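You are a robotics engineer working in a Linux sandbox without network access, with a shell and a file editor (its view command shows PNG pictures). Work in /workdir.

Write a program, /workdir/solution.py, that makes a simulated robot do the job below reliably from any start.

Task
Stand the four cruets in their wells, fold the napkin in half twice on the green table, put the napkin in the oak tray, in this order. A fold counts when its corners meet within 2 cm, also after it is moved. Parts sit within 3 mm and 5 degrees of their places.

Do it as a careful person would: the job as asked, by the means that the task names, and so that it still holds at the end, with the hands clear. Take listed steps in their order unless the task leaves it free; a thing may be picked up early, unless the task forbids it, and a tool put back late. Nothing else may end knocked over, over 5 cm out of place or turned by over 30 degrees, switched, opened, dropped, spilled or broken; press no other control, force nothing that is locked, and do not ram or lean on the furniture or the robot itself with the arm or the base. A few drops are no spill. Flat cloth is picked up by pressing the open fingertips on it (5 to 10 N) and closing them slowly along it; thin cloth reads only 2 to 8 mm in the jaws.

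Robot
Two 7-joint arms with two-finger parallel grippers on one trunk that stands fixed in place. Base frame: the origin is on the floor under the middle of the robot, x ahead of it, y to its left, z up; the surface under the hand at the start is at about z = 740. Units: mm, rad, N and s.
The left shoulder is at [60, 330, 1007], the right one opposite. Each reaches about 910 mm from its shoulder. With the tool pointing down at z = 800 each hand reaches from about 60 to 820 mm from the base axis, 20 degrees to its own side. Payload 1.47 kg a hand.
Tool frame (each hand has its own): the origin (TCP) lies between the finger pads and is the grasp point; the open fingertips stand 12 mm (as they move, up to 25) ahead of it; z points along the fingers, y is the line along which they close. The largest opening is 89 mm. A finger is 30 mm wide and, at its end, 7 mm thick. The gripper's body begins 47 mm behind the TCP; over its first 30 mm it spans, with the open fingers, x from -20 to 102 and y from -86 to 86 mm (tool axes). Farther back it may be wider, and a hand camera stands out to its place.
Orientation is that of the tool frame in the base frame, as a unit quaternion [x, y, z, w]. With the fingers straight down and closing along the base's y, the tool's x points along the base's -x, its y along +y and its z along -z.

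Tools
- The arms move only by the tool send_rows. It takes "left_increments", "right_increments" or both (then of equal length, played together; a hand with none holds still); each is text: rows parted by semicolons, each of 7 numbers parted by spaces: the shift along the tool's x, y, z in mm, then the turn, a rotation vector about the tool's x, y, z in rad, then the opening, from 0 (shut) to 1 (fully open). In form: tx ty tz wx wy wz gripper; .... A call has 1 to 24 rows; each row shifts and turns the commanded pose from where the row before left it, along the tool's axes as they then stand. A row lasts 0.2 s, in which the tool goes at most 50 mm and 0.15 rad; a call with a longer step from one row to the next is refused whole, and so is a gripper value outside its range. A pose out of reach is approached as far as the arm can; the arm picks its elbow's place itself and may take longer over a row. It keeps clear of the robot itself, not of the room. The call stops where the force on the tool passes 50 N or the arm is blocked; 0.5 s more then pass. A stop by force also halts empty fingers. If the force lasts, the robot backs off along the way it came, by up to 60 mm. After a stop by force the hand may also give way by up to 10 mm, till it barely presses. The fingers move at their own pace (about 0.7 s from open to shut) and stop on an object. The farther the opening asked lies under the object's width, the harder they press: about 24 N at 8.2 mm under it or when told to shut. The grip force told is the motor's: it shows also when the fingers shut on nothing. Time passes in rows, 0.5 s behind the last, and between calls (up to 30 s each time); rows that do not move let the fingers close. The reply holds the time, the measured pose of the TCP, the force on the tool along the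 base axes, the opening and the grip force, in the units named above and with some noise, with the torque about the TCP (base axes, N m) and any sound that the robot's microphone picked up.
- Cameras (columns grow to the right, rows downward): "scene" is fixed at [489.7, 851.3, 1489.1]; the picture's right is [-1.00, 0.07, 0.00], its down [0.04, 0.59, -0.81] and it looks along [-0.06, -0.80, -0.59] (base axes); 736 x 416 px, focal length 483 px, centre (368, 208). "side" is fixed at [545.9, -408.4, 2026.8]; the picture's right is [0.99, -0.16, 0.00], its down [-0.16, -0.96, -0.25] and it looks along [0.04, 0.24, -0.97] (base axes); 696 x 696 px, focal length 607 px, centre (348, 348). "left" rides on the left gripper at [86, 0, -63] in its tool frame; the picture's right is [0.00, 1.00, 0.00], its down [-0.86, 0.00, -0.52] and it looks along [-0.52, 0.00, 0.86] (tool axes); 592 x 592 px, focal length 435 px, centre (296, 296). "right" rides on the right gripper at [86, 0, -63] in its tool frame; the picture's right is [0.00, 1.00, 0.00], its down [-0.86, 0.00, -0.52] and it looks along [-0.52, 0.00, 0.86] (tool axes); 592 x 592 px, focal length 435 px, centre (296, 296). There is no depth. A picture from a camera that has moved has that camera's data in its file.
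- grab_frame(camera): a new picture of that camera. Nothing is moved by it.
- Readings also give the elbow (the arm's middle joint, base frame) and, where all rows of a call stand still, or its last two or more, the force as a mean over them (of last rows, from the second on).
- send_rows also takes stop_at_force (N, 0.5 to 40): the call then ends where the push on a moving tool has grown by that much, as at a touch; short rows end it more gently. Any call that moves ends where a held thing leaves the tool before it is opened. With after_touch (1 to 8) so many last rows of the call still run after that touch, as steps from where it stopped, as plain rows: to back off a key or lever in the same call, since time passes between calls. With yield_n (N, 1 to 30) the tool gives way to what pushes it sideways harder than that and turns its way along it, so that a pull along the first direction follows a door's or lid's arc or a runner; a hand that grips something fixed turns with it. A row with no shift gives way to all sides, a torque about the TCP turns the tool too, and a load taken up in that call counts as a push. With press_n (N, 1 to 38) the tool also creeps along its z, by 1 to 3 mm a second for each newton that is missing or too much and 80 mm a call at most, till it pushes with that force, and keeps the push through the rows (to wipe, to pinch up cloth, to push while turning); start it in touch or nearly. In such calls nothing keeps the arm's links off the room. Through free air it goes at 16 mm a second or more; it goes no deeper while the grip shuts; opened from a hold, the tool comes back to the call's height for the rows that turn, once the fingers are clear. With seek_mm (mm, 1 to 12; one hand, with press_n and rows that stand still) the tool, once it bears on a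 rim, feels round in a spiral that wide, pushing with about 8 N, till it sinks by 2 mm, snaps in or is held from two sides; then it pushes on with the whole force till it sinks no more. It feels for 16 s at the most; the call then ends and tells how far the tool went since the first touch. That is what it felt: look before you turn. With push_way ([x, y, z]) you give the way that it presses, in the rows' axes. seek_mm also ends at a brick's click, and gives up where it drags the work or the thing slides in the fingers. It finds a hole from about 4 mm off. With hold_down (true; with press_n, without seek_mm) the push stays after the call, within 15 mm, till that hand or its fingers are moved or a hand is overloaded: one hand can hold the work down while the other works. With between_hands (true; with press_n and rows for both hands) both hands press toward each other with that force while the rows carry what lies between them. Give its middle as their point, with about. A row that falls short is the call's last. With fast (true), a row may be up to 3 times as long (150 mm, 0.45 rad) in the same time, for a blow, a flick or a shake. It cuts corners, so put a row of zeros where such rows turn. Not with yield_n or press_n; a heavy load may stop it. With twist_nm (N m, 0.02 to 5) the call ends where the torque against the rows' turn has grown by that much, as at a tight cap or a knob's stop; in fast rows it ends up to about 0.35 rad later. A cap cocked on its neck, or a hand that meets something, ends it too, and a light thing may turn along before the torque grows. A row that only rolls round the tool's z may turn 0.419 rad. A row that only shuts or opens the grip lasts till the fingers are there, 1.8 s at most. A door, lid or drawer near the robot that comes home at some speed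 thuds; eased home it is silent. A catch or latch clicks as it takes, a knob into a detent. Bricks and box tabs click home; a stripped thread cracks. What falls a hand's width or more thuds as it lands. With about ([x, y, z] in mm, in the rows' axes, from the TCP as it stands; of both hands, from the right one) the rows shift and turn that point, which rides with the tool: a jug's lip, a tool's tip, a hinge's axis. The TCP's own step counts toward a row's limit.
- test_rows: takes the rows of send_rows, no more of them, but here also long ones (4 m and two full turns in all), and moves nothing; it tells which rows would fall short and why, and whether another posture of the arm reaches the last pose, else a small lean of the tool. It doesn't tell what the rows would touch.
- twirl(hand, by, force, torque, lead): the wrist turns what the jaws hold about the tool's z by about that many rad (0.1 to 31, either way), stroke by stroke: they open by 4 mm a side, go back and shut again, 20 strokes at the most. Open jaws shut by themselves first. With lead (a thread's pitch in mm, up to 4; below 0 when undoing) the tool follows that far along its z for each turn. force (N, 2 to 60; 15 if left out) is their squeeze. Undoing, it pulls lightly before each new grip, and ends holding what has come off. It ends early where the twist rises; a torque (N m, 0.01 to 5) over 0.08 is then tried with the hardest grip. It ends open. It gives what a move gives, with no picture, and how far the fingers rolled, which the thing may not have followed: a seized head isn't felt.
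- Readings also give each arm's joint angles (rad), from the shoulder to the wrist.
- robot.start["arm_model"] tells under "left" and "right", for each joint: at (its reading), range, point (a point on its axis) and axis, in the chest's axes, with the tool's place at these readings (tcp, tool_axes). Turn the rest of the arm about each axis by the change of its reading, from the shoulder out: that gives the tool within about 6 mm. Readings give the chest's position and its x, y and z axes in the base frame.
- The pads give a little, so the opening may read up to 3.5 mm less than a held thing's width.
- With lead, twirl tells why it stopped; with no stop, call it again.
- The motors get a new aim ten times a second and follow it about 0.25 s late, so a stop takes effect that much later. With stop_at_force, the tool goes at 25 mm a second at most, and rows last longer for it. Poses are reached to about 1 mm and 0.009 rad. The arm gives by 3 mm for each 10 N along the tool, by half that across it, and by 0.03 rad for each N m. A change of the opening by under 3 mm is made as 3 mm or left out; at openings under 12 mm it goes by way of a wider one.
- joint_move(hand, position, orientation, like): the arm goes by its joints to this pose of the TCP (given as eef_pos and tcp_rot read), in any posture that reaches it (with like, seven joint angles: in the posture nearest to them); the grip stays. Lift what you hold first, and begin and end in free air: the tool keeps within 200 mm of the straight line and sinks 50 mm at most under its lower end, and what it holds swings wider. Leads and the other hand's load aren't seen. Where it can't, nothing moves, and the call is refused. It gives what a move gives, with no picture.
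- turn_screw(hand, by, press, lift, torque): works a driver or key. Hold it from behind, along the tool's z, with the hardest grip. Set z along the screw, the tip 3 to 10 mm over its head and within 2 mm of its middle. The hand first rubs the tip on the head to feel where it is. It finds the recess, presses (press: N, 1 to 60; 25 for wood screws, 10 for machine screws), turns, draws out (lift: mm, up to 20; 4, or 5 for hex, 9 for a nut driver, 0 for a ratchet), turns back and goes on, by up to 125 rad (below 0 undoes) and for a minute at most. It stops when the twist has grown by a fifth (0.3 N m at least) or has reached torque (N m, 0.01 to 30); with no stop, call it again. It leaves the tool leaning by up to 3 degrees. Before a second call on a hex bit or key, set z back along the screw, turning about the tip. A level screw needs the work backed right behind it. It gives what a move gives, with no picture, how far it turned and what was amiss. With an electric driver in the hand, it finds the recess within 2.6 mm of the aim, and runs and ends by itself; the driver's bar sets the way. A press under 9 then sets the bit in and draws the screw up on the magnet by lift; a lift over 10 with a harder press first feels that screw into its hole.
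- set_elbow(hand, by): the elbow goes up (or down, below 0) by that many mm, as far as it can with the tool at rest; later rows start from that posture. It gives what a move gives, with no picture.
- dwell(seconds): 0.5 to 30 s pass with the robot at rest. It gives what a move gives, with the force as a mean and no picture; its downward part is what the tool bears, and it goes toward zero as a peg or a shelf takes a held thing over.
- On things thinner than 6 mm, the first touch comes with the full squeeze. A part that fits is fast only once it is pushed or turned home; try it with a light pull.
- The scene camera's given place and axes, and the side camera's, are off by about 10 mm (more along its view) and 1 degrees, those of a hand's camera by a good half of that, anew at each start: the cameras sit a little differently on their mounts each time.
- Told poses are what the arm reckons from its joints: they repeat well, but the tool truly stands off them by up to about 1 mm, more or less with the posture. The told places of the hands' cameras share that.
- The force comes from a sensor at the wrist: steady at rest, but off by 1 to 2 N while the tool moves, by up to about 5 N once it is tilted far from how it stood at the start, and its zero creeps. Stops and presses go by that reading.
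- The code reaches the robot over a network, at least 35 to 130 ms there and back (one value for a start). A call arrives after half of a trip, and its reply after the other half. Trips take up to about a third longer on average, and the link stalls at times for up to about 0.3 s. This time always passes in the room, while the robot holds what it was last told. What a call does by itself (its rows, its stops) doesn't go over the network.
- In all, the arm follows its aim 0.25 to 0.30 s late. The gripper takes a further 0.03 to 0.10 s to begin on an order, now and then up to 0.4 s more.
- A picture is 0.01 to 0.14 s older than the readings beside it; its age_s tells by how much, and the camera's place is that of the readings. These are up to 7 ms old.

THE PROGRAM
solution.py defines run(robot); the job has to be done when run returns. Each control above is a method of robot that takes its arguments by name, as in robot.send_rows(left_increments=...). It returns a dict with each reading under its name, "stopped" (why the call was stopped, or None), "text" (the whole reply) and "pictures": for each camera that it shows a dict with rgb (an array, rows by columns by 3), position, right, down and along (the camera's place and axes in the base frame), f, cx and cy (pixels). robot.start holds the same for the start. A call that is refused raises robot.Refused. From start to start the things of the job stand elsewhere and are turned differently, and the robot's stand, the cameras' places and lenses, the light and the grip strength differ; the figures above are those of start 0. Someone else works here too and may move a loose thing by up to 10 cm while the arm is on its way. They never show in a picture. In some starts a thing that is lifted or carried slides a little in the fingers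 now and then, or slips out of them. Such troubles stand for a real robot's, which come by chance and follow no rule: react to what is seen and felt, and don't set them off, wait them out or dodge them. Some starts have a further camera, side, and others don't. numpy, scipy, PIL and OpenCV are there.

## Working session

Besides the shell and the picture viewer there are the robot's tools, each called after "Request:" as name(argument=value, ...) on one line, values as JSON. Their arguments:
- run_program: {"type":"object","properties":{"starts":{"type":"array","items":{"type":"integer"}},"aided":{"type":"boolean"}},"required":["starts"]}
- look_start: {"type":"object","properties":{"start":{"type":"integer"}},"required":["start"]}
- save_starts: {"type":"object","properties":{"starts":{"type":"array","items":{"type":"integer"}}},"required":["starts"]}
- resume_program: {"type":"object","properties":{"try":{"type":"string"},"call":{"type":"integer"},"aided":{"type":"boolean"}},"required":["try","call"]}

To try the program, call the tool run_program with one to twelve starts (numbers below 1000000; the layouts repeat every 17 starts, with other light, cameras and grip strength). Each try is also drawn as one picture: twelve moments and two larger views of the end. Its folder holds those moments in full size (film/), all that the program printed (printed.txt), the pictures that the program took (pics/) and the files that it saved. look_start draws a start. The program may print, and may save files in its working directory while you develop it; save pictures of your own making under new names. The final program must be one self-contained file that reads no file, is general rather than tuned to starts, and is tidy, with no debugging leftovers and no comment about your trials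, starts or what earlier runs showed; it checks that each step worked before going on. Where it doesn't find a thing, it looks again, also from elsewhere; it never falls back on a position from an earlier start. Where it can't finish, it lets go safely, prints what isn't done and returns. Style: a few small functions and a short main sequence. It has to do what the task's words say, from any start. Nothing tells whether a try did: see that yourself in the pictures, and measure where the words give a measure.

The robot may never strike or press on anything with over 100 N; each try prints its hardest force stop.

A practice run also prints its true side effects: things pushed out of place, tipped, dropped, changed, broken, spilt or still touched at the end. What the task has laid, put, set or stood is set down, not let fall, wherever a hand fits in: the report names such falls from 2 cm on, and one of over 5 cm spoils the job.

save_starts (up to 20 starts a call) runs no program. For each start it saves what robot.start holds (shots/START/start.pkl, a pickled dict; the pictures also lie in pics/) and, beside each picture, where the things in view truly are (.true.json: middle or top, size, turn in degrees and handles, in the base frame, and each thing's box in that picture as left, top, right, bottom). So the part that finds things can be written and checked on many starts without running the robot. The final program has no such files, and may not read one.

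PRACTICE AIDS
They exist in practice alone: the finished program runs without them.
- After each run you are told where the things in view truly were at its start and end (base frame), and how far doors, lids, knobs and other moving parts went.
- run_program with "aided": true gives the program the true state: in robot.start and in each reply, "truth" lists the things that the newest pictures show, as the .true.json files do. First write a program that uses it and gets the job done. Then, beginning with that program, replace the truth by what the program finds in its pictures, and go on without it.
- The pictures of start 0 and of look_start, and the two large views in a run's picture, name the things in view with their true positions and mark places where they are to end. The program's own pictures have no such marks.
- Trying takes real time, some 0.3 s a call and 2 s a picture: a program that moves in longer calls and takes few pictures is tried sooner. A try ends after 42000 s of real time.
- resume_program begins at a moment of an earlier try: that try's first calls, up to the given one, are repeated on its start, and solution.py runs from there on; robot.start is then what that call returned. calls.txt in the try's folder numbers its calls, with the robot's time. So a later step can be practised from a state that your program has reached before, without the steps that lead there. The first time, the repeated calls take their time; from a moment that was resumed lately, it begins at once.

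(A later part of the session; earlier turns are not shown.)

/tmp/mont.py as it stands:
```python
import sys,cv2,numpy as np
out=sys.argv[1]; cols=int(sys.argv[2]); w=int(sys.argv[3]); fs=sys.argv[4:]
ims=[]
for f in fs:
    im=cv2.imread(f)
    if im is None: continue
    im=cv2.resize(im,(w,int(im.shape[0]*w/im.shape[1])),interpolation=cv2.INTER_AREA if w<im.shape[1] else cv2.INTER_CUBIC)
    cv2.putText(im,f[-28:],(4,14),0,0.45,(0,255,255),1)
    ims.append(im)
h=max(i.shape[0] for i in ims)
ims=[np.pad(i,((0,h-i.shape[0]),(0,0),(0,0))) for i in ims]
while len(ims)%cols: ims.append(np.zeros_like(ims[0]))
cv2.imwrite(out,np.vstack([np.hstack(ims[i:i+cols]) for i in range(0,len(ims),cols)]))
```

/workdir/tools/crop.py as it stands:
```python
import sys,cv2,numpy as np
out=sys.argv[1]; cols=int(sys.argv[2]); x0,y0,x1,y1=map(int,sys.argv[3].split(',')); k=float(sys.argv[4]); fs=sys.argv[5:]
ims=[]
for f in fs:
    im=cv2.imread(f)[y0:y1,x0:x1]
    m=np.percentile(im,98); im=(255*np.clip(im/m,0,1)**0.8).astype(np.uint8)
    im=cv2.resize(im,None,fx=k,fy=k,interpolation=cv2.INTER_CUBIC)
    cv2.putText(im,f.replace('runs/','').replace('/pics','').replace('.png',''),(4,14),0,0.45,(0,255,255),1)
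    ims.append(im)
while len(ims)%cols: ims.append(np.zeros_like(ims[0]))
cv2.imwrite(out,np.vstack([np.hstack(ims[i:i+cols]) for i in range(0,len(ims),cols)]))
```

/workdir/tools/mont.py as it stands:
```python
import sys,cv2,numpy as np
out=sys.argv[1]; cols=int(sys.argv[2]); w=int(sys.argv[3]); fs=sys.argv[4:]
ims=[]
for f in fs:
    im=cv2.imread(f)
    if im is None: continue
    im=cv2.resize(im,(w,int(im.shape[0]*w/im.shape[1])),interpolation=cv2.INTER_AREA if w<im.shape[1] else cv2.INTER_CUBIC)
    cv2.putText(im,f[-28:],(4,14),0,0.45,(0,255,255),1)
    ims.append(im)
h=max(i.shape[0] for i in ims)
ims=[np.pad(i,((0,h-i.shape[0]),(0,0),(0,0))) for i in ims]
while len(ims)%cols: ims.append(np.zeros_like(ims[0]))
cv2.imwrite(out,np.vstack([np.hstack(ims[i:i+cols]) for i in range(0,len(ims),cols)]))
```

Request:
run_program(starts=[0,1,14,11], aided=true)

```text
start 0: the program ran to its end; ended at 52 s after 40 calls; force stops 0; side effects: none; picture: runs/006_start0/film.png
truly, at the start (base frame, mm): salt shaker middle [670.0, 241.0, 771.0], turned 95.0 degrees; pepper shaker middle [401.0, 217.0, 773.0], turned 11.0 degrees; vinegar cruet middle [487.0, 240.0, 785.0], turned -128.0 degrees; oil cruet middle [587.0, 194.0, 785.0], turned 138.0 degrees; napkin middle [531.0, -85.0, 741.0], its own corners [[723.0, -226.0, 741.0], [671.0, 106.0, 741.0], [339.0, 54.0, 741.0], [387.0, -273.0, 741.0]], 100% lying open; green table top [695.0, -133.0, 740.0], turned 90.0 degrees; oak tray top [474.0, -430.0, 748.0], turned 90.0 degrees; oak tray middle [510.0, -430.0, 752.0], turned -90.0 degrees
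truly, at the end (base frame, mm): salt shaker middle [670.0, 241.0, 771.0], turned 95.0 degrees; pepper shaker middle [401.0, 217.0, 773.0], turned 11.0 degrees; vinegar cruet middle [487.0, 240.0, 785.0], turned -128.0 degrees; oil cruet middle [587.0, 194.0, 785.0], turned 138.0 degrees; napkin middle [532.0, -165.0, 751.0], its own corners [[599.0, -253.0, 755.0], [610.0, -174.0, 743.0], [606.0, -175.0, 742.0], [612.0, -182.0, 741.0]], 20% lying open; green table top [695.0, -133.0, 740.0], turned 90.0 degrees; oak tray top [474.0, -430.0, 748.0], turned 90.0 degrees; oak tray middle [510.0, -430.0, 752.0], turned -90.0 degrees; tray leaflet middle [906.0, -317.0, 873.0], turned -104.0 degrees
1]] top 764.0 open 0.51 {}
  # 19 34.1 ['right hand out of reach, approached as far as the arm can: row 12 (row 12: joint 1, 6 at its end (1 is at the shoulder); short by 20.0 mm and 0.122 rad)']
NAP fold1 call 21 t 34.1 real 358 [[622, -265, 742], [618, 74, 741], [614, 76, 741], [621, -261, 741]] top 755.0 open 0.52 {}
pairs R 4 L 4 all 341
pressed right call 24 t 37.9 [533.5, -95.2, 762.5] F [-0.1, -0.6, 2.8] gap 60.5 0.5 elb [353.0, -304.2, 1052.9] q [3.058, -1.367, -1.838, 1.274, 1.843, -1.379, -2.021]
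closed right call 25 t 40.9 [534.4, -95.6, 766.2] F [-1.0, -1.2, 6.3] gap 3.2 24.3 elb [352.9, -302.9, 1053.0] q [3.06, -1.367, -1.831, 1.26, 1.848, -1.389, -2.028]
NAP pinched2 call 26 t 40.9 real 424 [[619, -249, 742], [612, 59, 741], [608, 60, 741], [618, -245, 741]] top 771.0 open 0.46 {}
  # 27 42.9 ['right hand out of reach, approached as far as the arm can: row 6 (row 6: joint 1, 6 at its end (1 is at the shoulder); short by 11.0 mm and 0.0 rad)']
up right call 27 t 42.9 [532.2, -96.6, 882.9] F [0.3, 0.0, -0.3] gap 3.2 23.6 elb [347.1, -299.0, 1080.0] q [3.067, -1.319, -1.573, 1.175, 1.803, -1.663, -2.046]
NAP up2 call 29 t 42.9 real 441 [[629, -145, 742], [615, -29, 741], [611, -28, 741], [627, -142, 741]] top 875.0 open 0.21 {}
  # 31 46.4 ['right hand out of reach, approached as far as the arm can: row 5 (row 5: joint 1, 6 at its end (1 is at the shoulder); short by 13.0 mm and 0.035 rad)']
NAP mid2 call 33 t 46.4 real 471 [[603, -245, 747], [610, -175, 742], [607, -176, 741], [612, -184, 741]] top 870.0 open 0.14 {}
  # 34 47.5 ['right hand out of reach, approached as far as the arm can: row 1 (row 1: joint 1, 6 at its end (1 is at the shoulder); short by 45.0 mm and 0.105 rad)']
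laid right call 34 t 47.5 [532.9, -140.5, 875.0] F [0.2, -0.4, 0.1] gap 3.2 23.5 elb [340.8, -300.9, 1099.9] q [3.065, -1.208, -1.801, 1.203, 1.908, -1.648, -2.065]
NAP laid2 call 35 t 47.5 real 478 [[602, -245, 746], [609, -174, 742], [606, -174, 741], [612, -182, 741]] top 868.0 open 0.14 {}
  # 37 50.6 ['right hand out of reach, approached as far as the arm can: row 1 (row 1: joint 1, 6 at its end (1 is at the shoulder); short by 17.0 mm and 0.0 rad)']
  # 38 51.4 ['right hand out of reach, approached as far as the arm can: row 1 (row 1: joint 1, 6 at its end (1 is at the shoulder); short by 11.0 mm and 0.017 rad)']
NAP fold2 call 40 t 51.4 real 491 [[599, -253, 755], [610, -174, 743], [606, -175, 742], [612, -182, 741]] top 786.0 open 0.2 {}
pairs R 74 L 4 all 81

start 1: the program ran to its end; ended at 57 s after 40 calls; force stops 0; side effects: none; picture: runs/006_start1/film.png
truly, at the start (base frame, mm): salt shaker middle [371.0, 152.0, 771.0], turned -142.0 degrees; pepper shaker middle [664.0, 115.0, 773.0], turned 132.0 degrees; vinegar cruet middle [674.0, 187.0, 785.0], turned 78.0 degrees; oil cruet middle [439.0, 161.0, 785.0], turned 8.0 degrees; napkin middle [467.0, -134.0, 741.0], its own corners [[650.0, -287.0, 741.0], [619.0, 48.0, 741.0], [284.0, 17.0, 741.0], [312.0, -313.0, 741.0]], 100% lying open; green table top [645.0, -183.0, 740.0], turned 90.0 degrees; oak tray top [424.0, -480.0, 748.0], turned 90.0 degrees; oak tray middle [460.0, -480.0, 752.0], turned -90.0 degrees
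truly, at the end (base frame, mm): salt shaker middle [371.0, 152.0, 771.0], turned -142.0 degrees; pepper shaker middle [664.0, 115.0, 773.0], turned 132.0 degrees; vinegar cruet middle [674.0, 187.0, 785.0], turned 78.0 degrees; oil cruet middle [439.0, 161.0, 785.0], turned 8.0 degrees; napkin middle [551.0, -147.0, 753.0], its own corners [[620.0, -197.0, 745.0], [630.0, -171.0, 754.0], [529.0, -30.0, 741.0], [587.0, -288.0, 741.0]], 27% lying open; green table top [645.0, -183.0, 740.0], turned 90.0 degrees; oak tray top [424.0, -480.0, 748.0], turned 90.0 degrees; oak tray middle [460.0, -480.0, 752.0], turned -90.0 degrees; tray leaflet middle [832.0, -409.0, 873.0], turned -76.0 degrees
.0 open 0.88 {}
up left call 8 t 22.9 [454.5, -13.5, 914.2] F [0.0, -0.1, -0.1] gap 2.1 20.0 elb [154.1, 260.1, 1280.9] q [0.569, 0.227, 0.157, 1.918, -0.038, 0.998, -0.74]
up right call 8 t 22.9 [477.0, -256.1, 917.7] F [0.1, -0.1, -0.5] gap 2.1 12.6 elb [86.9, -339.1, 1303.0] q [0.648, -0.103, -0.461, 2.293, -0.061, 0.942, -1.428]
NAP up call 10 t 22.9 real 214 [[477, -305, 744], [451, 32, 741], [447, 40, 760], [466, -296, 741]] top 909.0 open 0.1 {}
NAP mid call 14 t 27.3 real 278 [[656, -314, 741], [657, 24, 741], [614, 34, 741], [650, -301, 741]] top 849.0 open 0.31 {}
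laid left call 15 t 29.7 [461.9, -20.7, 772.6] F [0.0, -1.7, 0.2] gap 2.1 19.6 elb [174.0, 207.0, 1253.2] q [0.859, 0.422, -0.119, 2.187, -0.618, 0.339, -0.25]
laid right call 15 t 29.7 [461.5, -269.8, 772.5] F [-0.2, 1.4, -0.2] gap 2.1 12.1 elb [145.1, -294.0, 1290.0] q [0.66, 0.145, -0.459, 2.758, 0.079, -0.089, -1.431]
NAP laid call 16 t 29.7 real 326 [[620, -315, 741], [620, 24, 741], [597, 34, 741], [622, -303, 741]] top 766.0 open 0.47 {}
NAP fold1 call 21 t 37.1 real 383 [[619, -316, 741], [623, 21, 741], [600, 31, 741], [621, -305, 741]] top 757.0 open 0.51 {}
pairs R 11 L 25 all 348
pressed right call 24 t 41.9 [556.5, -144.2, 760.5] F [-1.2, -0.1, 5.7] gap 70.4 1.9 elb [205.1, -183.0, 1221.9] q [0.942, 0.614, -0.616, 1.976, 0.534, 0.712, -0.024]
closed right call 25 t 44.9 [558.0, -144.6, 767.0] F [0.1, -1.5, 6.4] gap 11.5 27.7 elb [202.8, -185.0, 1224.0] q [0.942, 0.604, -0.623, 1.972, 0.522, 0.726, -0.016]
NAP pinched2 call 26 t 44.9 real 435 [[625, -286, 741], [629, -10, 741], [608, 9, 741], [626, -278, 741]] top 775.0 open 0.44 {}
up right call 27 t 46.8 [556.3, -144.3, 910.6] F [0.2, 0.4, -0.4] gap 11.3 28.0 elb [158.1, -233.9, 1271.1] q [1.04, 0.335, -0.756, 1.883, 0.265, 1.025, 0.152]
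NAP up2 call 29 t 46.8 real 451 [[632, -153, 745], [623, -136, 749], [594, 9, 741], [612, -276, 741]] top 907.0 open 0.3 {}
NAP mid2 call 33 t 50.2 real 475 [[616, -233, 742], [624, -206, 749], [534, -56, 741], [618, -290, 741]] top 852.0 open 0.25 {}
laid right call 34 t 52.5 [554.6, -65.0, 777.0] F [-0.1, -0.6, 0.2] gap 10.3 25.7 elb [195.0, -127.0, 1178.1] q [1.115, 0.815, -0.656, 1.618, 0.194, 1.042, 0.461]
NAP laid2 call 35 t 52.5 real 490 [[620, -194, 746], [630, -170, 754], [529, -30, 741], [587, -288, 741]] top 785.0 open 0.27 {}
NAP fold2 call 40 t 56.7 real 506 [[620, -197, 745], [630, -171, 754], [529, -30, 741], [587, -288, 741]] top 784.0 open 0.27 {}
pairs R 97 L 174 all 264

start 14: the program ran to its end; ended at 49 s after 40 calls; force stops 0; side effects: none; picture: runs/006_start14/film.png
truly, at the start (base frame, mm): salt shaker middle [550.0, 281.0, 771.0], turned -129.0 degrees; pepper shaker middle [653.0, 342.0, 773.0], turned 91.0 degrees; vinegar cruet middle [408.0, 330.0, 785.0], turned 124.0 degrees; oil cruet middle [737.0, 279.0, 785.0], turned -90.0 degrees; napkin middle [521.0, 6.0, 741.0], its own corners [[701.0, -150.0, 741.0], [675.0, 186.0, 741.0], [341.0, 160.0, 741.0], [363.0, -170.0, 741.0]], 100% lying open; green table top [695.0, -33.0, 740.0], turned 90.0 degrees; oak tray top [474.0, -330.0, 748.0], turned 90.0 degrees; oak tray middle [510.0, -330.0, 752.0], turned -90.0 degrees
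truly, at the end (base frame, mm): salt shaker middle [550.0, 281.0, 771.0], turned -129.0 degrees; pepper shaker middle [653.0, 342.0, 773.0], turned 91.0 degrees; vinegar cruet middle [408.0, 330.0, 785.0], turned 124.0 degrees; oil cruet middle [737.0, 279.0, 785.0], turned -90.0 degrees; napkin middle [510.0, 3.0, 750.0], its own corners [[581.0, -50.0, 741.0], [542.0, -14.0, 742.0], [538.0, -21.0, 741.0], [573.0, -41.0, 741.0]], 24% lying open; green table top [695.0, -33.0, 740.0], turned 90.0 degrees; oak tray top [474.0, -330.0, 748.0], turned 90.0 degrees; oak tray middle [510.0, -330.0, 752.0], turned -90.0 degrees
p 903.0 open 0.09 {}
NAP mid call 14 t 21.5 real 232 [[641, -167, 742], [640, 169, 741], [633, 172, 741], [638, -163, 741]] top 846.0 open 0.29 {}
laid left call 15 t 23.8 [458.6, 128.5, 771.7] F [-0.2, 0.3, -0.5] gap 2.8 5.3 elb [141.0, 211.1, 1267.1] q [1.253, 0.374, -0.866, 2.407, -1.817, -0.049, 0.747]
laid right call 15 t 23.8 [457.6, -119.4, 770.9] F [-0.3, 0.4, -0.2] gap 2.8 5.5 elb [106.9, -174.1, 1255.8] q [1.566, 0.469, -1.051, 2.63, -0.522, -0.195, -0.382]
NAP laid call 16 t 23.8 real 267 [[603, -170, 742], [604, 169, 741], [602, 171, 741], [603, -165, 741]] top 770.0 open 0.45 {}
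NAP fold1 call 21 t 29.9 real 307 [[604, -170, 742], [604, 169, 741], [602, 171, 741], [603, -165, 741]] top 767.0 open 0.47 {}
pairs R 5 L 3 all 341
pressed right call 24 t 33.5 [483.0, 2.5, 762.8] F [-0.9, -0.3, 4.3] gap 60.1 1.1 elb [132.9, -115.9, 1200.0] q [1.415, 0.737, -0.826, 1.918, 0.738, 0.822, 0.182]
closed right call 25 t 36.5 [484.6, 2.7, 768.7] F [-0.4, 0.3, 7.1] gap 6.8 17.8 elb [133.1, -119.0, 1203.9] q [1.412, 0.717, -0.827, 1.923, 0.737, 0.822, 0.173]
NAP pinched2 call 26 t 36.5 real 383 [[592, -163, 742], [592, 160, 741], [590, 162, 741], [592, -158, 741]] top 771.0 open 0.44 {}
up right call 27 t 38.5 [482.9, 3.3, 916.6] F [0.2, 0.2, -0.7] gap 3.1 8.4 elb [107.2, -172.0, 1254.8] q [1.559, 0.476, -1.042, 1.826, 0.466, 1.107, 0.342]
NAP up2 call 29 t 38.5 real 418 [[598, -22, 741], [555, 60, 742], [550, 61, 741], [591, -20, 741]] top 909.0 open 0.11 {}
NAP mid2 call 33 t 42.0 real 449 [[576, -60, 741], [532, -34, 741], [529, -35, 741], [572, -52, 741]] top 849.0 open 0.15 {}
laid right call 34 t 45.7 [482.7, 83.9, 775.8] F [-0.2, 0.2, 0.1] gap 3.1 8.1 elb [256.0, -132.2, 1113.2] q [0.731, 1.038, 0.318, 1.045, -0.565, 1.559, 1.101]
NAP laid2 call 35 t 45.7 real 482 [[581, -50, 741], [542, -14, 742], [538, -21, 741], [573, -41, 741]] top 773.0 open 0.23 {}
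  # 36 47.1 ['right hand out of reach, approached as far as the arm can: row 1 (row 1: the arm would meet the other arm; short by 6.0 mm and 0.0 rad)']
  # 37 47.8 ['right hand out of reach, approached as far as the arm can: row 1 (row 1: the arm would meet the other arm; short by 17.0 mm and 0.0 rad)']
  # 38 49.1 ['right hand out of reach, approached as far as the arm can: row 1 (row 1: the arm would meet the other arm; short by 27.0 mm and 0.105 rad)']
NAP fold2 call 40 t 49.1 real 501 [[581, -50, 741], [542, -14, 742], [538, -21, 741], [573, -41, 741]] top 773.0 open 0.24 {}
pairs R 12 L 8 all 53

start 11: the program ran to its end; ended at 58 s after 40 calls; force stops 1, the hardest at 53 N; side effects: none; picture: runs/006_start11/film.png
truly, at the start (base frame, mm): salt shaker middle [424.0, 228.0, 771.0], turned 151.0 degrees; pepper shaker middle [724.0, 218.0, 773.0], turned 13.0 degrees; vinegar cruet middle [520.0, 232.0, 785.0], turned 95.0 degrees; oil cruet middle [714.0, 292.0, 785.0], turned -131.0 degrees; napkin middle [518.0, 11.0, 741.0], its own corners [[707.0, -134.0, 741.0], [661.0, 199.0, 741.0], [329.0, 154.0, 741.0], [370.0, -175.0, 741.0]], 100% lying open; green table top [695.0, -33.0, 740.0], turned 90.0 degrees; oak tray top [474.0, -330.0, 748.0], turned 90.0 degrees; oak tray middle [510.0, -330.0, 752.0], turned -90.0 degrees
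truly, at the end (base frame, mm): salt shaker middle [424.0, 228.0, 771.0], turned 151.0 degrees; pepper shaker middle [724.0, 218.0, 773.0], turned 13.0 degrees; vinegar cruet middle [513.0, 254.0, 785.0], turned 96.0 degrees; oil cruet middle [714.0, 292.0, 785.0], turned -131.0 degrees; napkin middle [578.0, 108.0, 756.0], its own corners [[678.0, 14.0, 741.0], [579.0, 163.0, 741.0], [552.0, 125.0, 745.0], [453.0, 89.0, 741.0]], 33% lying open; green table top [695.0, -33.0, 740.0], turned 90.0 degrees; oak tray top [474.0, -330.0, 748.0], turned 90.0 degrees
, -0.312, 1.899, 0.148, 0.988, -1.335]
NAP up call 10 t 23.0 real 238 [[673, 4, 741], [520, 159, 741], [502, 173, 744], [387, -60, 741]] top 912.0 open 0.41 {}
NAP mid call 14 t 26.8 real 287 [[680, 1, 741], [674, 168, 741], [661, 182, 741], [457, 29, 741]] top 852.0 open 0.31 {}
  # 15 28.0 ['stopped in row 3 (left hand): the force on the tool passed its limit at 53 N (the readings are from after the stop) (hand on the other arm); the commanded pose is now the measured one']
laid left call 15 t 28.0 [560.6, 111.2, 845.7] F [-0.7, 1.2, -0.2] gap 2.1 14.3 elb [209.0, 272.0, 1258.1] q [0.356, 0.393, 0.051, 1.892, 0.016, 0.859, -1.171]
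laid right call 15 t 28.0 [560.6, -100.1, 846.6] F [-1.0, -0.1, -1.6] gap 0.0 6.2 elb [197.1, -237.0, 1255.0] q [0.689, 0.415, -0.298, 1.876, 0.199, 0.866, -1.281]
NAP laid call 16 t 28.0 real 306 [[680, 1, 741], [668, 172, 741], [655, 187, 741], [456, 26, 741]] top 839.0 open 0.32 {}
NAP fold1 call 21 t 34.1 real 346 [[680, 1, 741], [672, 173, 741], [657, 188, 741], [455, 26, 741]] top 798.0 open 0.33 {}
pairs R 226 L 21 all 262
pressed right call 24 t 38.3 [542.9, 139.7, 756.9] F [-0.6, -0.1, 4.8] gap 80.4 2.6 elb [219.2, -106.0, 1122.0] q [1.033, 1.012, -0.421, 1.19, 0.414, 1.021, 1.105]
closed right call 25 t 45.7 [543.8, 140.4, 766.1] F [0.2, 0.2, 5.6] gap 3.6 3.7 elb [217.2, -107.1, 1127.2] q [1.035, 0.993, -0.422, 1.199, 0.408, 1.021, 1.107]
NAP pinched2 call 26 t 45.7 real 456 [[679, -3, 741], [640, 194, 742], [625, 202, 741], [461, 82, 741]] top 790.0 open 0.32 {}
up right call 27 t 47.6 [543.8, 140.0, 902.9] F [0.1, 0.4, -0.7] gap 3.2 3.0 elb [211.9, -129.0, 1164.8] q [1.014, 0.848, -0.442, 1.042, 0.335, 1.316, 1.154]
NAP up2 call 29 t 47.6 real 473 [[678, 0, 741], [563, 136, 806], [553, 119, 786], [455, 72, 741]] top 913.0 open 0.28 {}
NAP mid2 call 33 t 51.2 real 504 [[678, 0, 741], [563, 127, 750], [577, 56, 766], [455, 72, 741]] top 861.0 open 0.28 {}
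laid right call 34 t 53.5 [543.4, 210.0, 784.0] F [0.2, -2.6, 5.7] gap 3.2 3.4 elb [252.0, -105.0, 1035.0] q [0.915, 1.307, -0.288, 0.51, 0.286, 1.339, 0.773]
NAP laid2 call 35 t 53.5 real 522 [[678, 14, 741], [579, 163, 741], [553, 125, 744], [453, 89, 741]] top 800.0 open 0.32 {}
  # 37 55.8 ['right hand out of reach, approached as far as the arm can: row 1 (row 1: the arm is stretched; short by 14.0 mm and 0.0 rad)']
NAP fold2 call 40 t 57.8 real 543 [[678, 14, 741], [579, 163, 741], [552, 125, 745], [453, 89, 741]] top 792.0 open 0.33 {}
pairs R 237 L 47 all 237
```

```bash
cd /workdir; for s in 0 1 11 14; do echo == $s; head -14 runs/006_start$s/printed.txt | cut -c1-210; done; python3 tools/mont.py v/a.png 6 330 $(for s in 0 14; do ls runs/006_start$s/pics/*.png | grep -v -e 000_ -e side ; done)
```

```text
== 0
{'op': 56, 'inset': 20, 'lean': 30, 'lean0': 0, 'op2': 60, 'x2': 85}
NAP start call 0 t 0.0 real 0 [[723, -226, 741], [671, 106, 741], [339, 54, 741], [387, -273, 741]] top 752.0 open 1.0 {}
pressed left call 5 t 9.9 [509.7, 58.9, 763.4] F [-0.4, 0.8, 5.8] gap 56.5 1.1 elb [214.1, 229.9, 1241.1] q [0.593, 0.489, -0.052, 2.025, 0.049, 0.627, -0.918]
pressed right call 5 t 9.9 [552.6, -229.6, 762.9] F [-1.0, -0.9, 7.2] gap 56.5 1.4 elb [217.9, -248.1, 1245.9] q [0.593, 0.473, -0.394, 2.103, 0.307, 0.62, -1.735]
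closed left call 6 t 17.6 [510.2, 58.2, 767.2] F [0.3, -1.1, 5.9] gap 3.2 24.0 elb [213.0, 231.0, 1242.0] q [0.592, 0.483, -0.051, 2.019, 0.049, 0.637, -0.918]
closed right call 6 t 17.6 [553.1, -229.3, 765.8] F [1.0, -0.6, 4.9] gap 2.2 10.4 elb [216.1, -250.0, 1246.8] q [0.588, 0.464, -0.391, 2.105, 0.305, 0.621, -1.731]
NAP pinched call 7 t 17.6 real 166 [[704, -231, 741], [653, 103, 741], [363, 63, 741], [409, -274, 741]] top 767.0 open 0.9 {}
up left call 8 t 19.7 [508.2, 59.2, 916.2] F [0.1, -0.1, -1.0] gap 2.2 23.8 elb [159.1, 268.0, 1281.0] q [0.581, 0.227, -0.042, 1.908, 0.017, 1.009, -0.895]
up right call 8 t 19.7 [552.1, -229.6, 916.5] F [0.1, -0.3, -0.2] gap 2.2 11.1 elb [153.1, -291.0, 1287.0] q [0.63, 0.176, -0.452, 1.995, 0.098, 0.991, -1.588]
NAP up call 10 t 19.7 real 198 [[569, -253, 741], [539, 83, 743], [483, 79, 745], [543, -252, 741]] top 908.0 open 0.14 {}
NAP mid call 14 t 24.6 real 264 [[651, -267, 742], [658, 71, 741], [651, 73, 741], [649, -262, 741]] top 849.0 open 0.3 {}
laid left call 15 t 27.2 [457.1, 53.8, 771.4] F [0.6, 0.0, 0.7] gap 2.2 24.4 elb [124.0, 185.1, 1258.9] q [1.398, 0.426, -0.815, 2.416, -1.037, 0.023, 0.154]
laid right call 15 t 27.2 [457.3, -244.9, 771.6] F [0.3, -0.3, 0.3] gap 2.2 10.5 elb [148.8, -244.0, 1278.0] q [1.08, 0.286, -0.801, 2.84, -0.073, -0.394, -1.143]
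NAP laid call 16 t 27.2 real 307 [[622, -265, 742], [618, 74, 741], [614, 76, 741], [621, -261, 741]] top 764.0 open 0.51 {}
== 1
{'op': 56, 'inset': 45, 'lean': 20, 'lean0': 20, 'op2': 70, 'x2': 110}
NAP start call 0 t 0.0 real 0 [[650, -287, 741], [619, 48, 741], [284, 17, 741], [312, -313, 741]] top 752.0 open 1.0 {}
pressed left call 5 t 12.3 [455.5, -12.2, 762.8] F [-0.5, 1.2, 5.2] gap 56.4 1.2 elb [208.0, 221.0, 1241.1] q [0.602, 0.489, 0.113, 2.032, -0.087, 0.621, -0.709]
pressed right call 5 t 12.3 [478.5, -255.1, 763.1] F [-1.6, -0.4, 8.3] gap 56.4 1.6 elb [174.0, -274.0, 1275.9] q [0.625, 0.274, -0.424, 2.41, 0.23, 0.49, -1.641]
closed left call 6 t 20.1 [456.7, -12.9, 765.2] F [0.2, -0.1, 5.8] gap 2.1 20.8 elb [207.0, 222.2, 1242.1] q [0.6, 0.483, 0.115, 2.03, -0.087, 0.625, -0.71]
closed right call 6 t 20.1 [478.6, -255.3, 765.8] F [-0.8, -0.9, 6.4] gap 2.1 12.3 elb [172.9, -276.0, 1277.0] q [0.625, 0.265, -0.426, 2.409, 0.222, 0.501, -1.634]
NAP pinched call 7 t 20.1 real 171 [[631, -290, 741], [595, 47, 741], [318, 27, 741], [333, -311, 741]] top 758.0 open 0.88 {}
up left call 8 t 22.9 [454.5, -13.5, 914.2] F [0.0, -0.1, -0.1] gap 2.1 20.0 elb [154.1, 260.1, 1280.9] q [0.569, 0.227, 0.157, 1.918, -0.038, 0.998, -0.74]
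up right call 8 t 22.9 [477.0, -256.1, 917.7] F [0.1, -0.1, -0.5] gap 2.1 12.6 elb [86.9, -339.1, 1303.0] q [0.648, -0.103, -0.461, 2.293, -0.061, 0.942, -1.428]
NAP up call 10 t 22.9 real 214 [[477, -305, 744], [451, 32, 741], [447, 40, 760], [466, -296, 741]] top 909.0 open 0.1 {}
NAP mid call 14 t 27.3 real 278 [[656, -314, 741], [657, 24, 741], [614, 34, 741], [650, -301, 741]] top 849.0 open 0.31 {}
laid left call 15 t 29.7 [461.9, -20.7, 772.6] F [0.0, -1.7, 0.2] gap 2.1 19.6 elb [174.0, 207.0, 1253.2] q [0.859, 0.422, -0.119, 2.187, -0.618, 0.339, -0.25]
laid right call 15 t 29.7 [461.5, -269.8, 772.5] F [-0.2, 1.4, -0.2] gap 2.1 12.1 elb [145.1, -294.0, 1290.0] q [0.66, 0.145, -0.459, 2.758, 0.079, -0.089, -1.431]
NAP laid call 16 t 29.7 real 326 [[620, -315, 741], [620, 24, 741], [597, 34, 741], [622, -303, 741]] top 766.0 open 0.47 {}
== 11
{'op': 48, 'inset': 70, 'lean': 0, 'lean0': 0, 'op2': 80, 'x2': 85}
NAP start call 0 t 0.0 real 0 [[707, -134, 741], [661, 199, 741], [329, 154, 741], [370, -175, 741]] top 752.0 open 1.0 {}
pressed left call 5 t 8.7 [505.2, 115.4, 764.9] F [-2.3, 25.2, 7.0] gap 45.2 1.1 elb [208.0, 261.0, 1256.0] q [0.433, 0.405, 0.012, 2.161, 0.026, 0.564, -1.019]
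pressed right call 5 t 8.7 [532.4, -92.9, 764.8] F [0.4, -25.5, 6.8] gap 48.8 0.5 elb [210.0, -219.9, 1238.8] q [0.7, 0.501, -0.25, 2.025, 0.258, 0.62, -1.422]
closed left call 6 t 20.9 [506.0, 115.2, 766.2] F [-1.5, 25.9, 6.6] gap 2.1 13.8 elb [206.8, 261.0, 1256.0] q [0.438, 0.401, 0.007, 2.162, 0.017, 0.559, -1.007]
closed right call 6 t 20.9 [532.7, -93.3, 765.7] F [1.5, -25.7, 6.5] gap 0.0 6.2 elb [210.0, -220.9, 1240.0] q [0.698, 0.499, -0.248, 2.023, 0.257, 0.623, -1.421]
NAP pinched call 7 t 20.9 real 208 [[719, -121, 741], [637, 207, 741], [350, 158, 741], [396, -177, 741]] top 760.0 open 0.93 {}
up left call 8 t 23.0 [508.6, 114.4, 920.1] F [-2.6, 34.3, -2.1] gap 2.1 14.3 elb [137.9, 294.0, 1291.9] q [0.44, 0.117, -0.007, 2.047, 0.051, 0.944, -1.026]
up right call 8 t 23.0 [535.6, -89.3, 920.5] F [2.2, -34.4, 1.1] gap 0.0 6.4 elb [158.0, -263.1, 1280.0] q [0.738, 0.239, -0.312, 1.899, 0.148, 0.988, -1.335]
NAP up call 10 t 23.0 real 238 [[673, 4, 741], [520, 159, 741], [502, 173, 744], [387, -60, 741]] top 912.0 open 0.41 {}
NAP mid call 14 t 26.8 real 287 [[680, 1, 741], [674, 168, 741], [661, 182, 741], [457, 29, 741]] top 852.0 open 0.31 {}
  # 15 28.0 ['stopped in row 3 (left hand): the force on the tool passed its limit at 53 N (the readings are from after the stop) (hand on the other arm); the commanded pose is now the measured one']
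laid left call 15 t 28.0 [560.6, 111.2, 845.7] F [-0.7, 1.2, -0.2] gap 2.1 14.3 elb [209.0, 272.0, 1258.1] q [0.356, 0.393, 0.051, 1.892, 0.016, 0.859, -1.171]
laid right call 15 t 28.0 [560.6, -100.1, 846.6] F [-1.0, -0.1, -1.6] gap 0.0 6.2 elb [197.1, -237.0, 1255.0] q [0.689, 0.415, -0.298, 1.876, 0.199, 0.866, -1.281]
== 14
{'op': 70, 'inset': 45, 'lean': 30, 'lean0': 15, 'op2': 60, 'x2': 50}
NAP start call 0 t 0.0 real 0 [[701, -150, 741], [675, 186, 741], [341, 160, 741], [363, -170, 741]] top 752.0 open 1.0 {}
pressed left call 5 t 8.4 [511.7, 128.3, 759.7] F [-1.2, 1.1, 6.8] gap 70.7 1.9 elb [212.0, 258.1, 1251.9] q [0.449, 0.424, -0.03, 2.147, 0.026, 0.571, -1.101]
pressed right call 5 t 8.4 [529.4, -115.1, 759.7] F [-0.6, 0.4, 4.8] gap 70.4 0.7 elb [209.1, -222.0, 1240.9] q [0.703, 0.496, -0.279, 2.053, 0.229, 0.62, -1.37]
closed left call 6 t 15.8 [511.7, 128.0, 765.7] F [-0.4, 0.2, 6.2] gap 2.8 5.0 elb [209.1, 260.1, 1255.0] q [0.45, 0.41, -0.03, 2.145, 0.023, 0.586, -1.096]
closed right call 6 t 15.8 [529.7, -115.3, 766.0] F [-0.5, -0.5, 6.8] gap 2.8 5.3 elb [206.0, -224.9, 1244.1] q [0.702, 0.476, -0.278, 2.061, 0.22, 0.62, -1.365]
NAP pinched call 7 t 15.8 real 149 [[666, -157, 741], [643, 180, 741], [377, 165, 741], [401, -172, 741]] top 771.0 open 0.81 {}
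up left call 8 t 17.6 [510.7, 129.2, 909.9] F [-0.1, 0.0, -0.4] gap 2.8 4.9 elb [144.9, 291.0, 1290.0] q [0.438, 0.141, -0.019, 2.039, 0.003, 0.965, -1.084]
up right call 8 t 17.6 [529.5, -115.3, 909.9] F [0.0, 0.2, -0.2] gap 2.8 5.9 elb [153.9, -269.1, 1283.0] q [0.721, 0.215, -0.312, 1.958, 0.082, 0.972, -1.269]
NAP up call 10 t 17.6 real 175 [[547, -164, 751], [514, 171, 750], [493, 169, 750], [526, -160, 749]] top 903.0 open 0.09 {}
NAP mid call 14 t 21.5 real 232 [[641, -167, 742], [640, 169, 741], [633, 172, 741], [638, -163, 741]] top 846.0 open 0.29 {}
laid left call 15 t 23.8 [458.6, 128.5, 771.7] F [-0.2, 0.3, -0.5] gap 2.8 5.3 elb [141.0, 211.1, 1267.1] q [1.253, 0.374, -0.866, 2.407, -1.817, -0.049, 0.747]
laid right call 15 t 23.8 [457.6, -119.4, 770.9] F [-0.3, 0.4, -0.2] gap 2.8 5.5 elb [106.9, -174.1, 1255.8] q [1.566, 0.469, -1.051, 2.63, -0.522, -0.195, -0.382]
NAP laid call 16 t 23.8 real 267 [[603, -170, 742], [604, 169, 741], [602, 171, 741], [603, -165, 741]] top 770.0 open 0.45 {}
```

View /workdir/v/a.png

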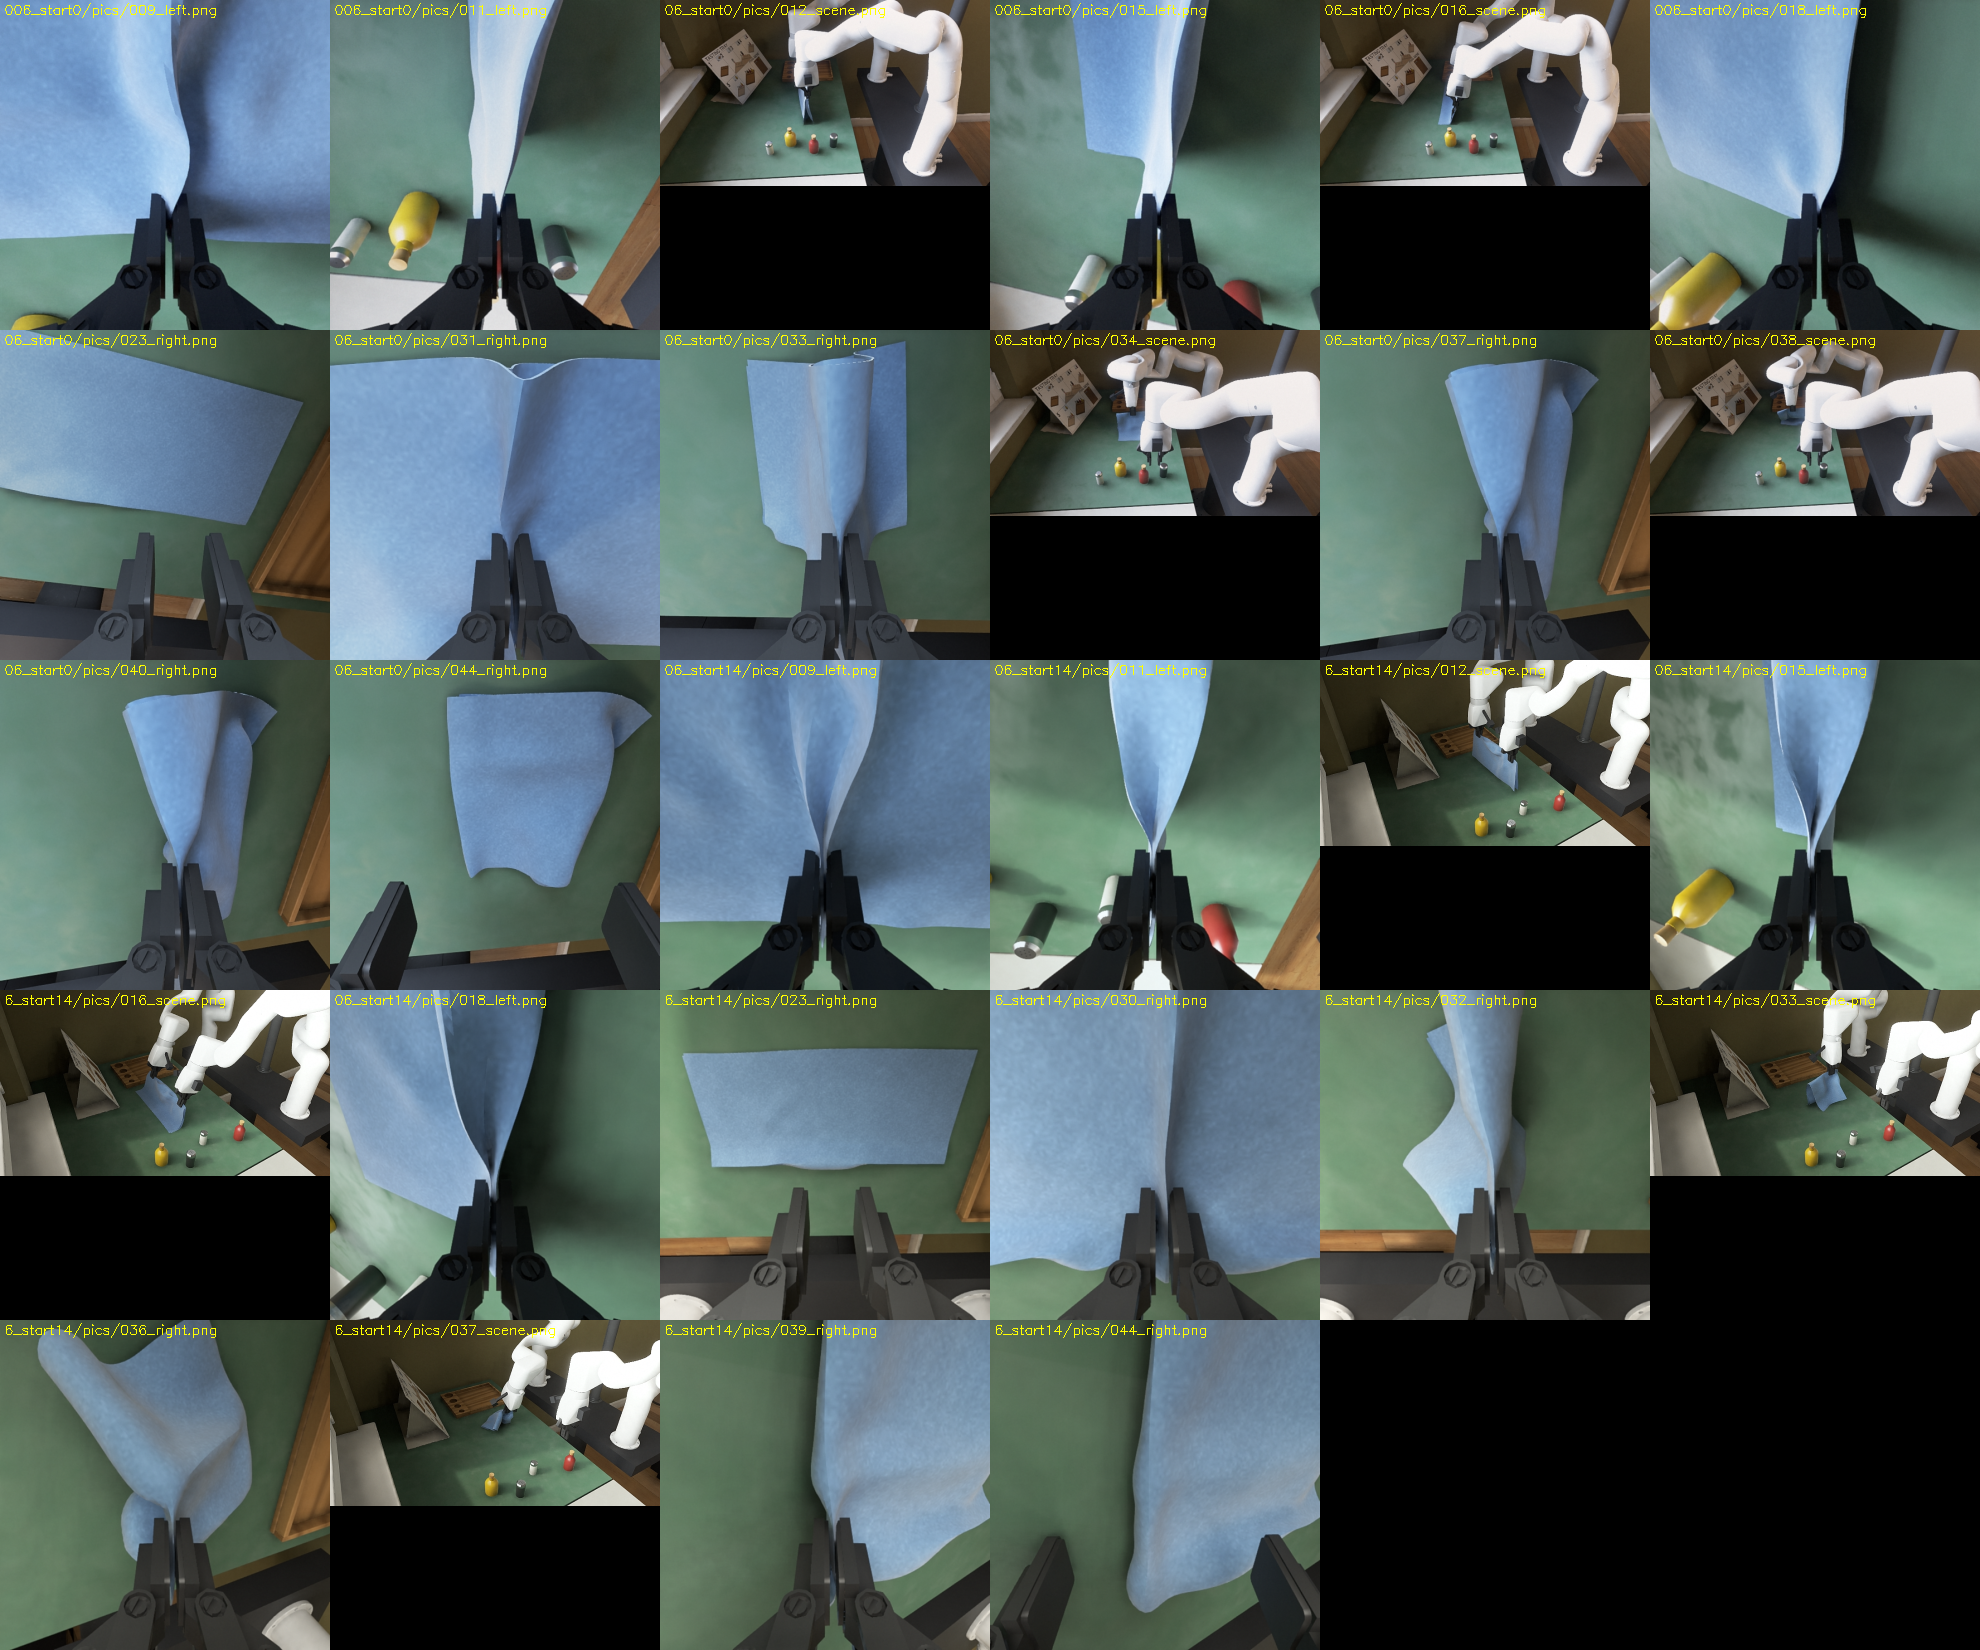

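```bash
cd /workdir; ls runs/006_start1/pics | tr '\n' ' '; python3 tools/crop.py v/a.png 3 0,0,592,500 1.05 runs/006_start0/pics/031_right.png runs/006_start0/pics/033_right.png runs/006_start0/pics/023_right.png $(ls runs/006_start1/pics/*_right.png | sed -n 2,4p)
```

```text
000_left.json 000_left.png 000_right.json 000_right.png 000_scene.json 000_scene.png 000_side.json 000_side.png 010_left.json 010_left.png 012_left.json 012_left.png 013_scene.json 013_scene.png 016_left.json 016_left.png 017_scene.json 017_scene.png 019_left.json 019_left.png 024_right.json 024_right.png 025_side.json 025_side.png 032_right.json 032_right.png 034_right.json 034_right.png 035_scene.json 035_scene.png 038_right.json 038_right.png 039_scene.json 039_scene.png 041_right.json 041_right.png 046_right.json 046_right.png 047_side.json 047_side.png 
```

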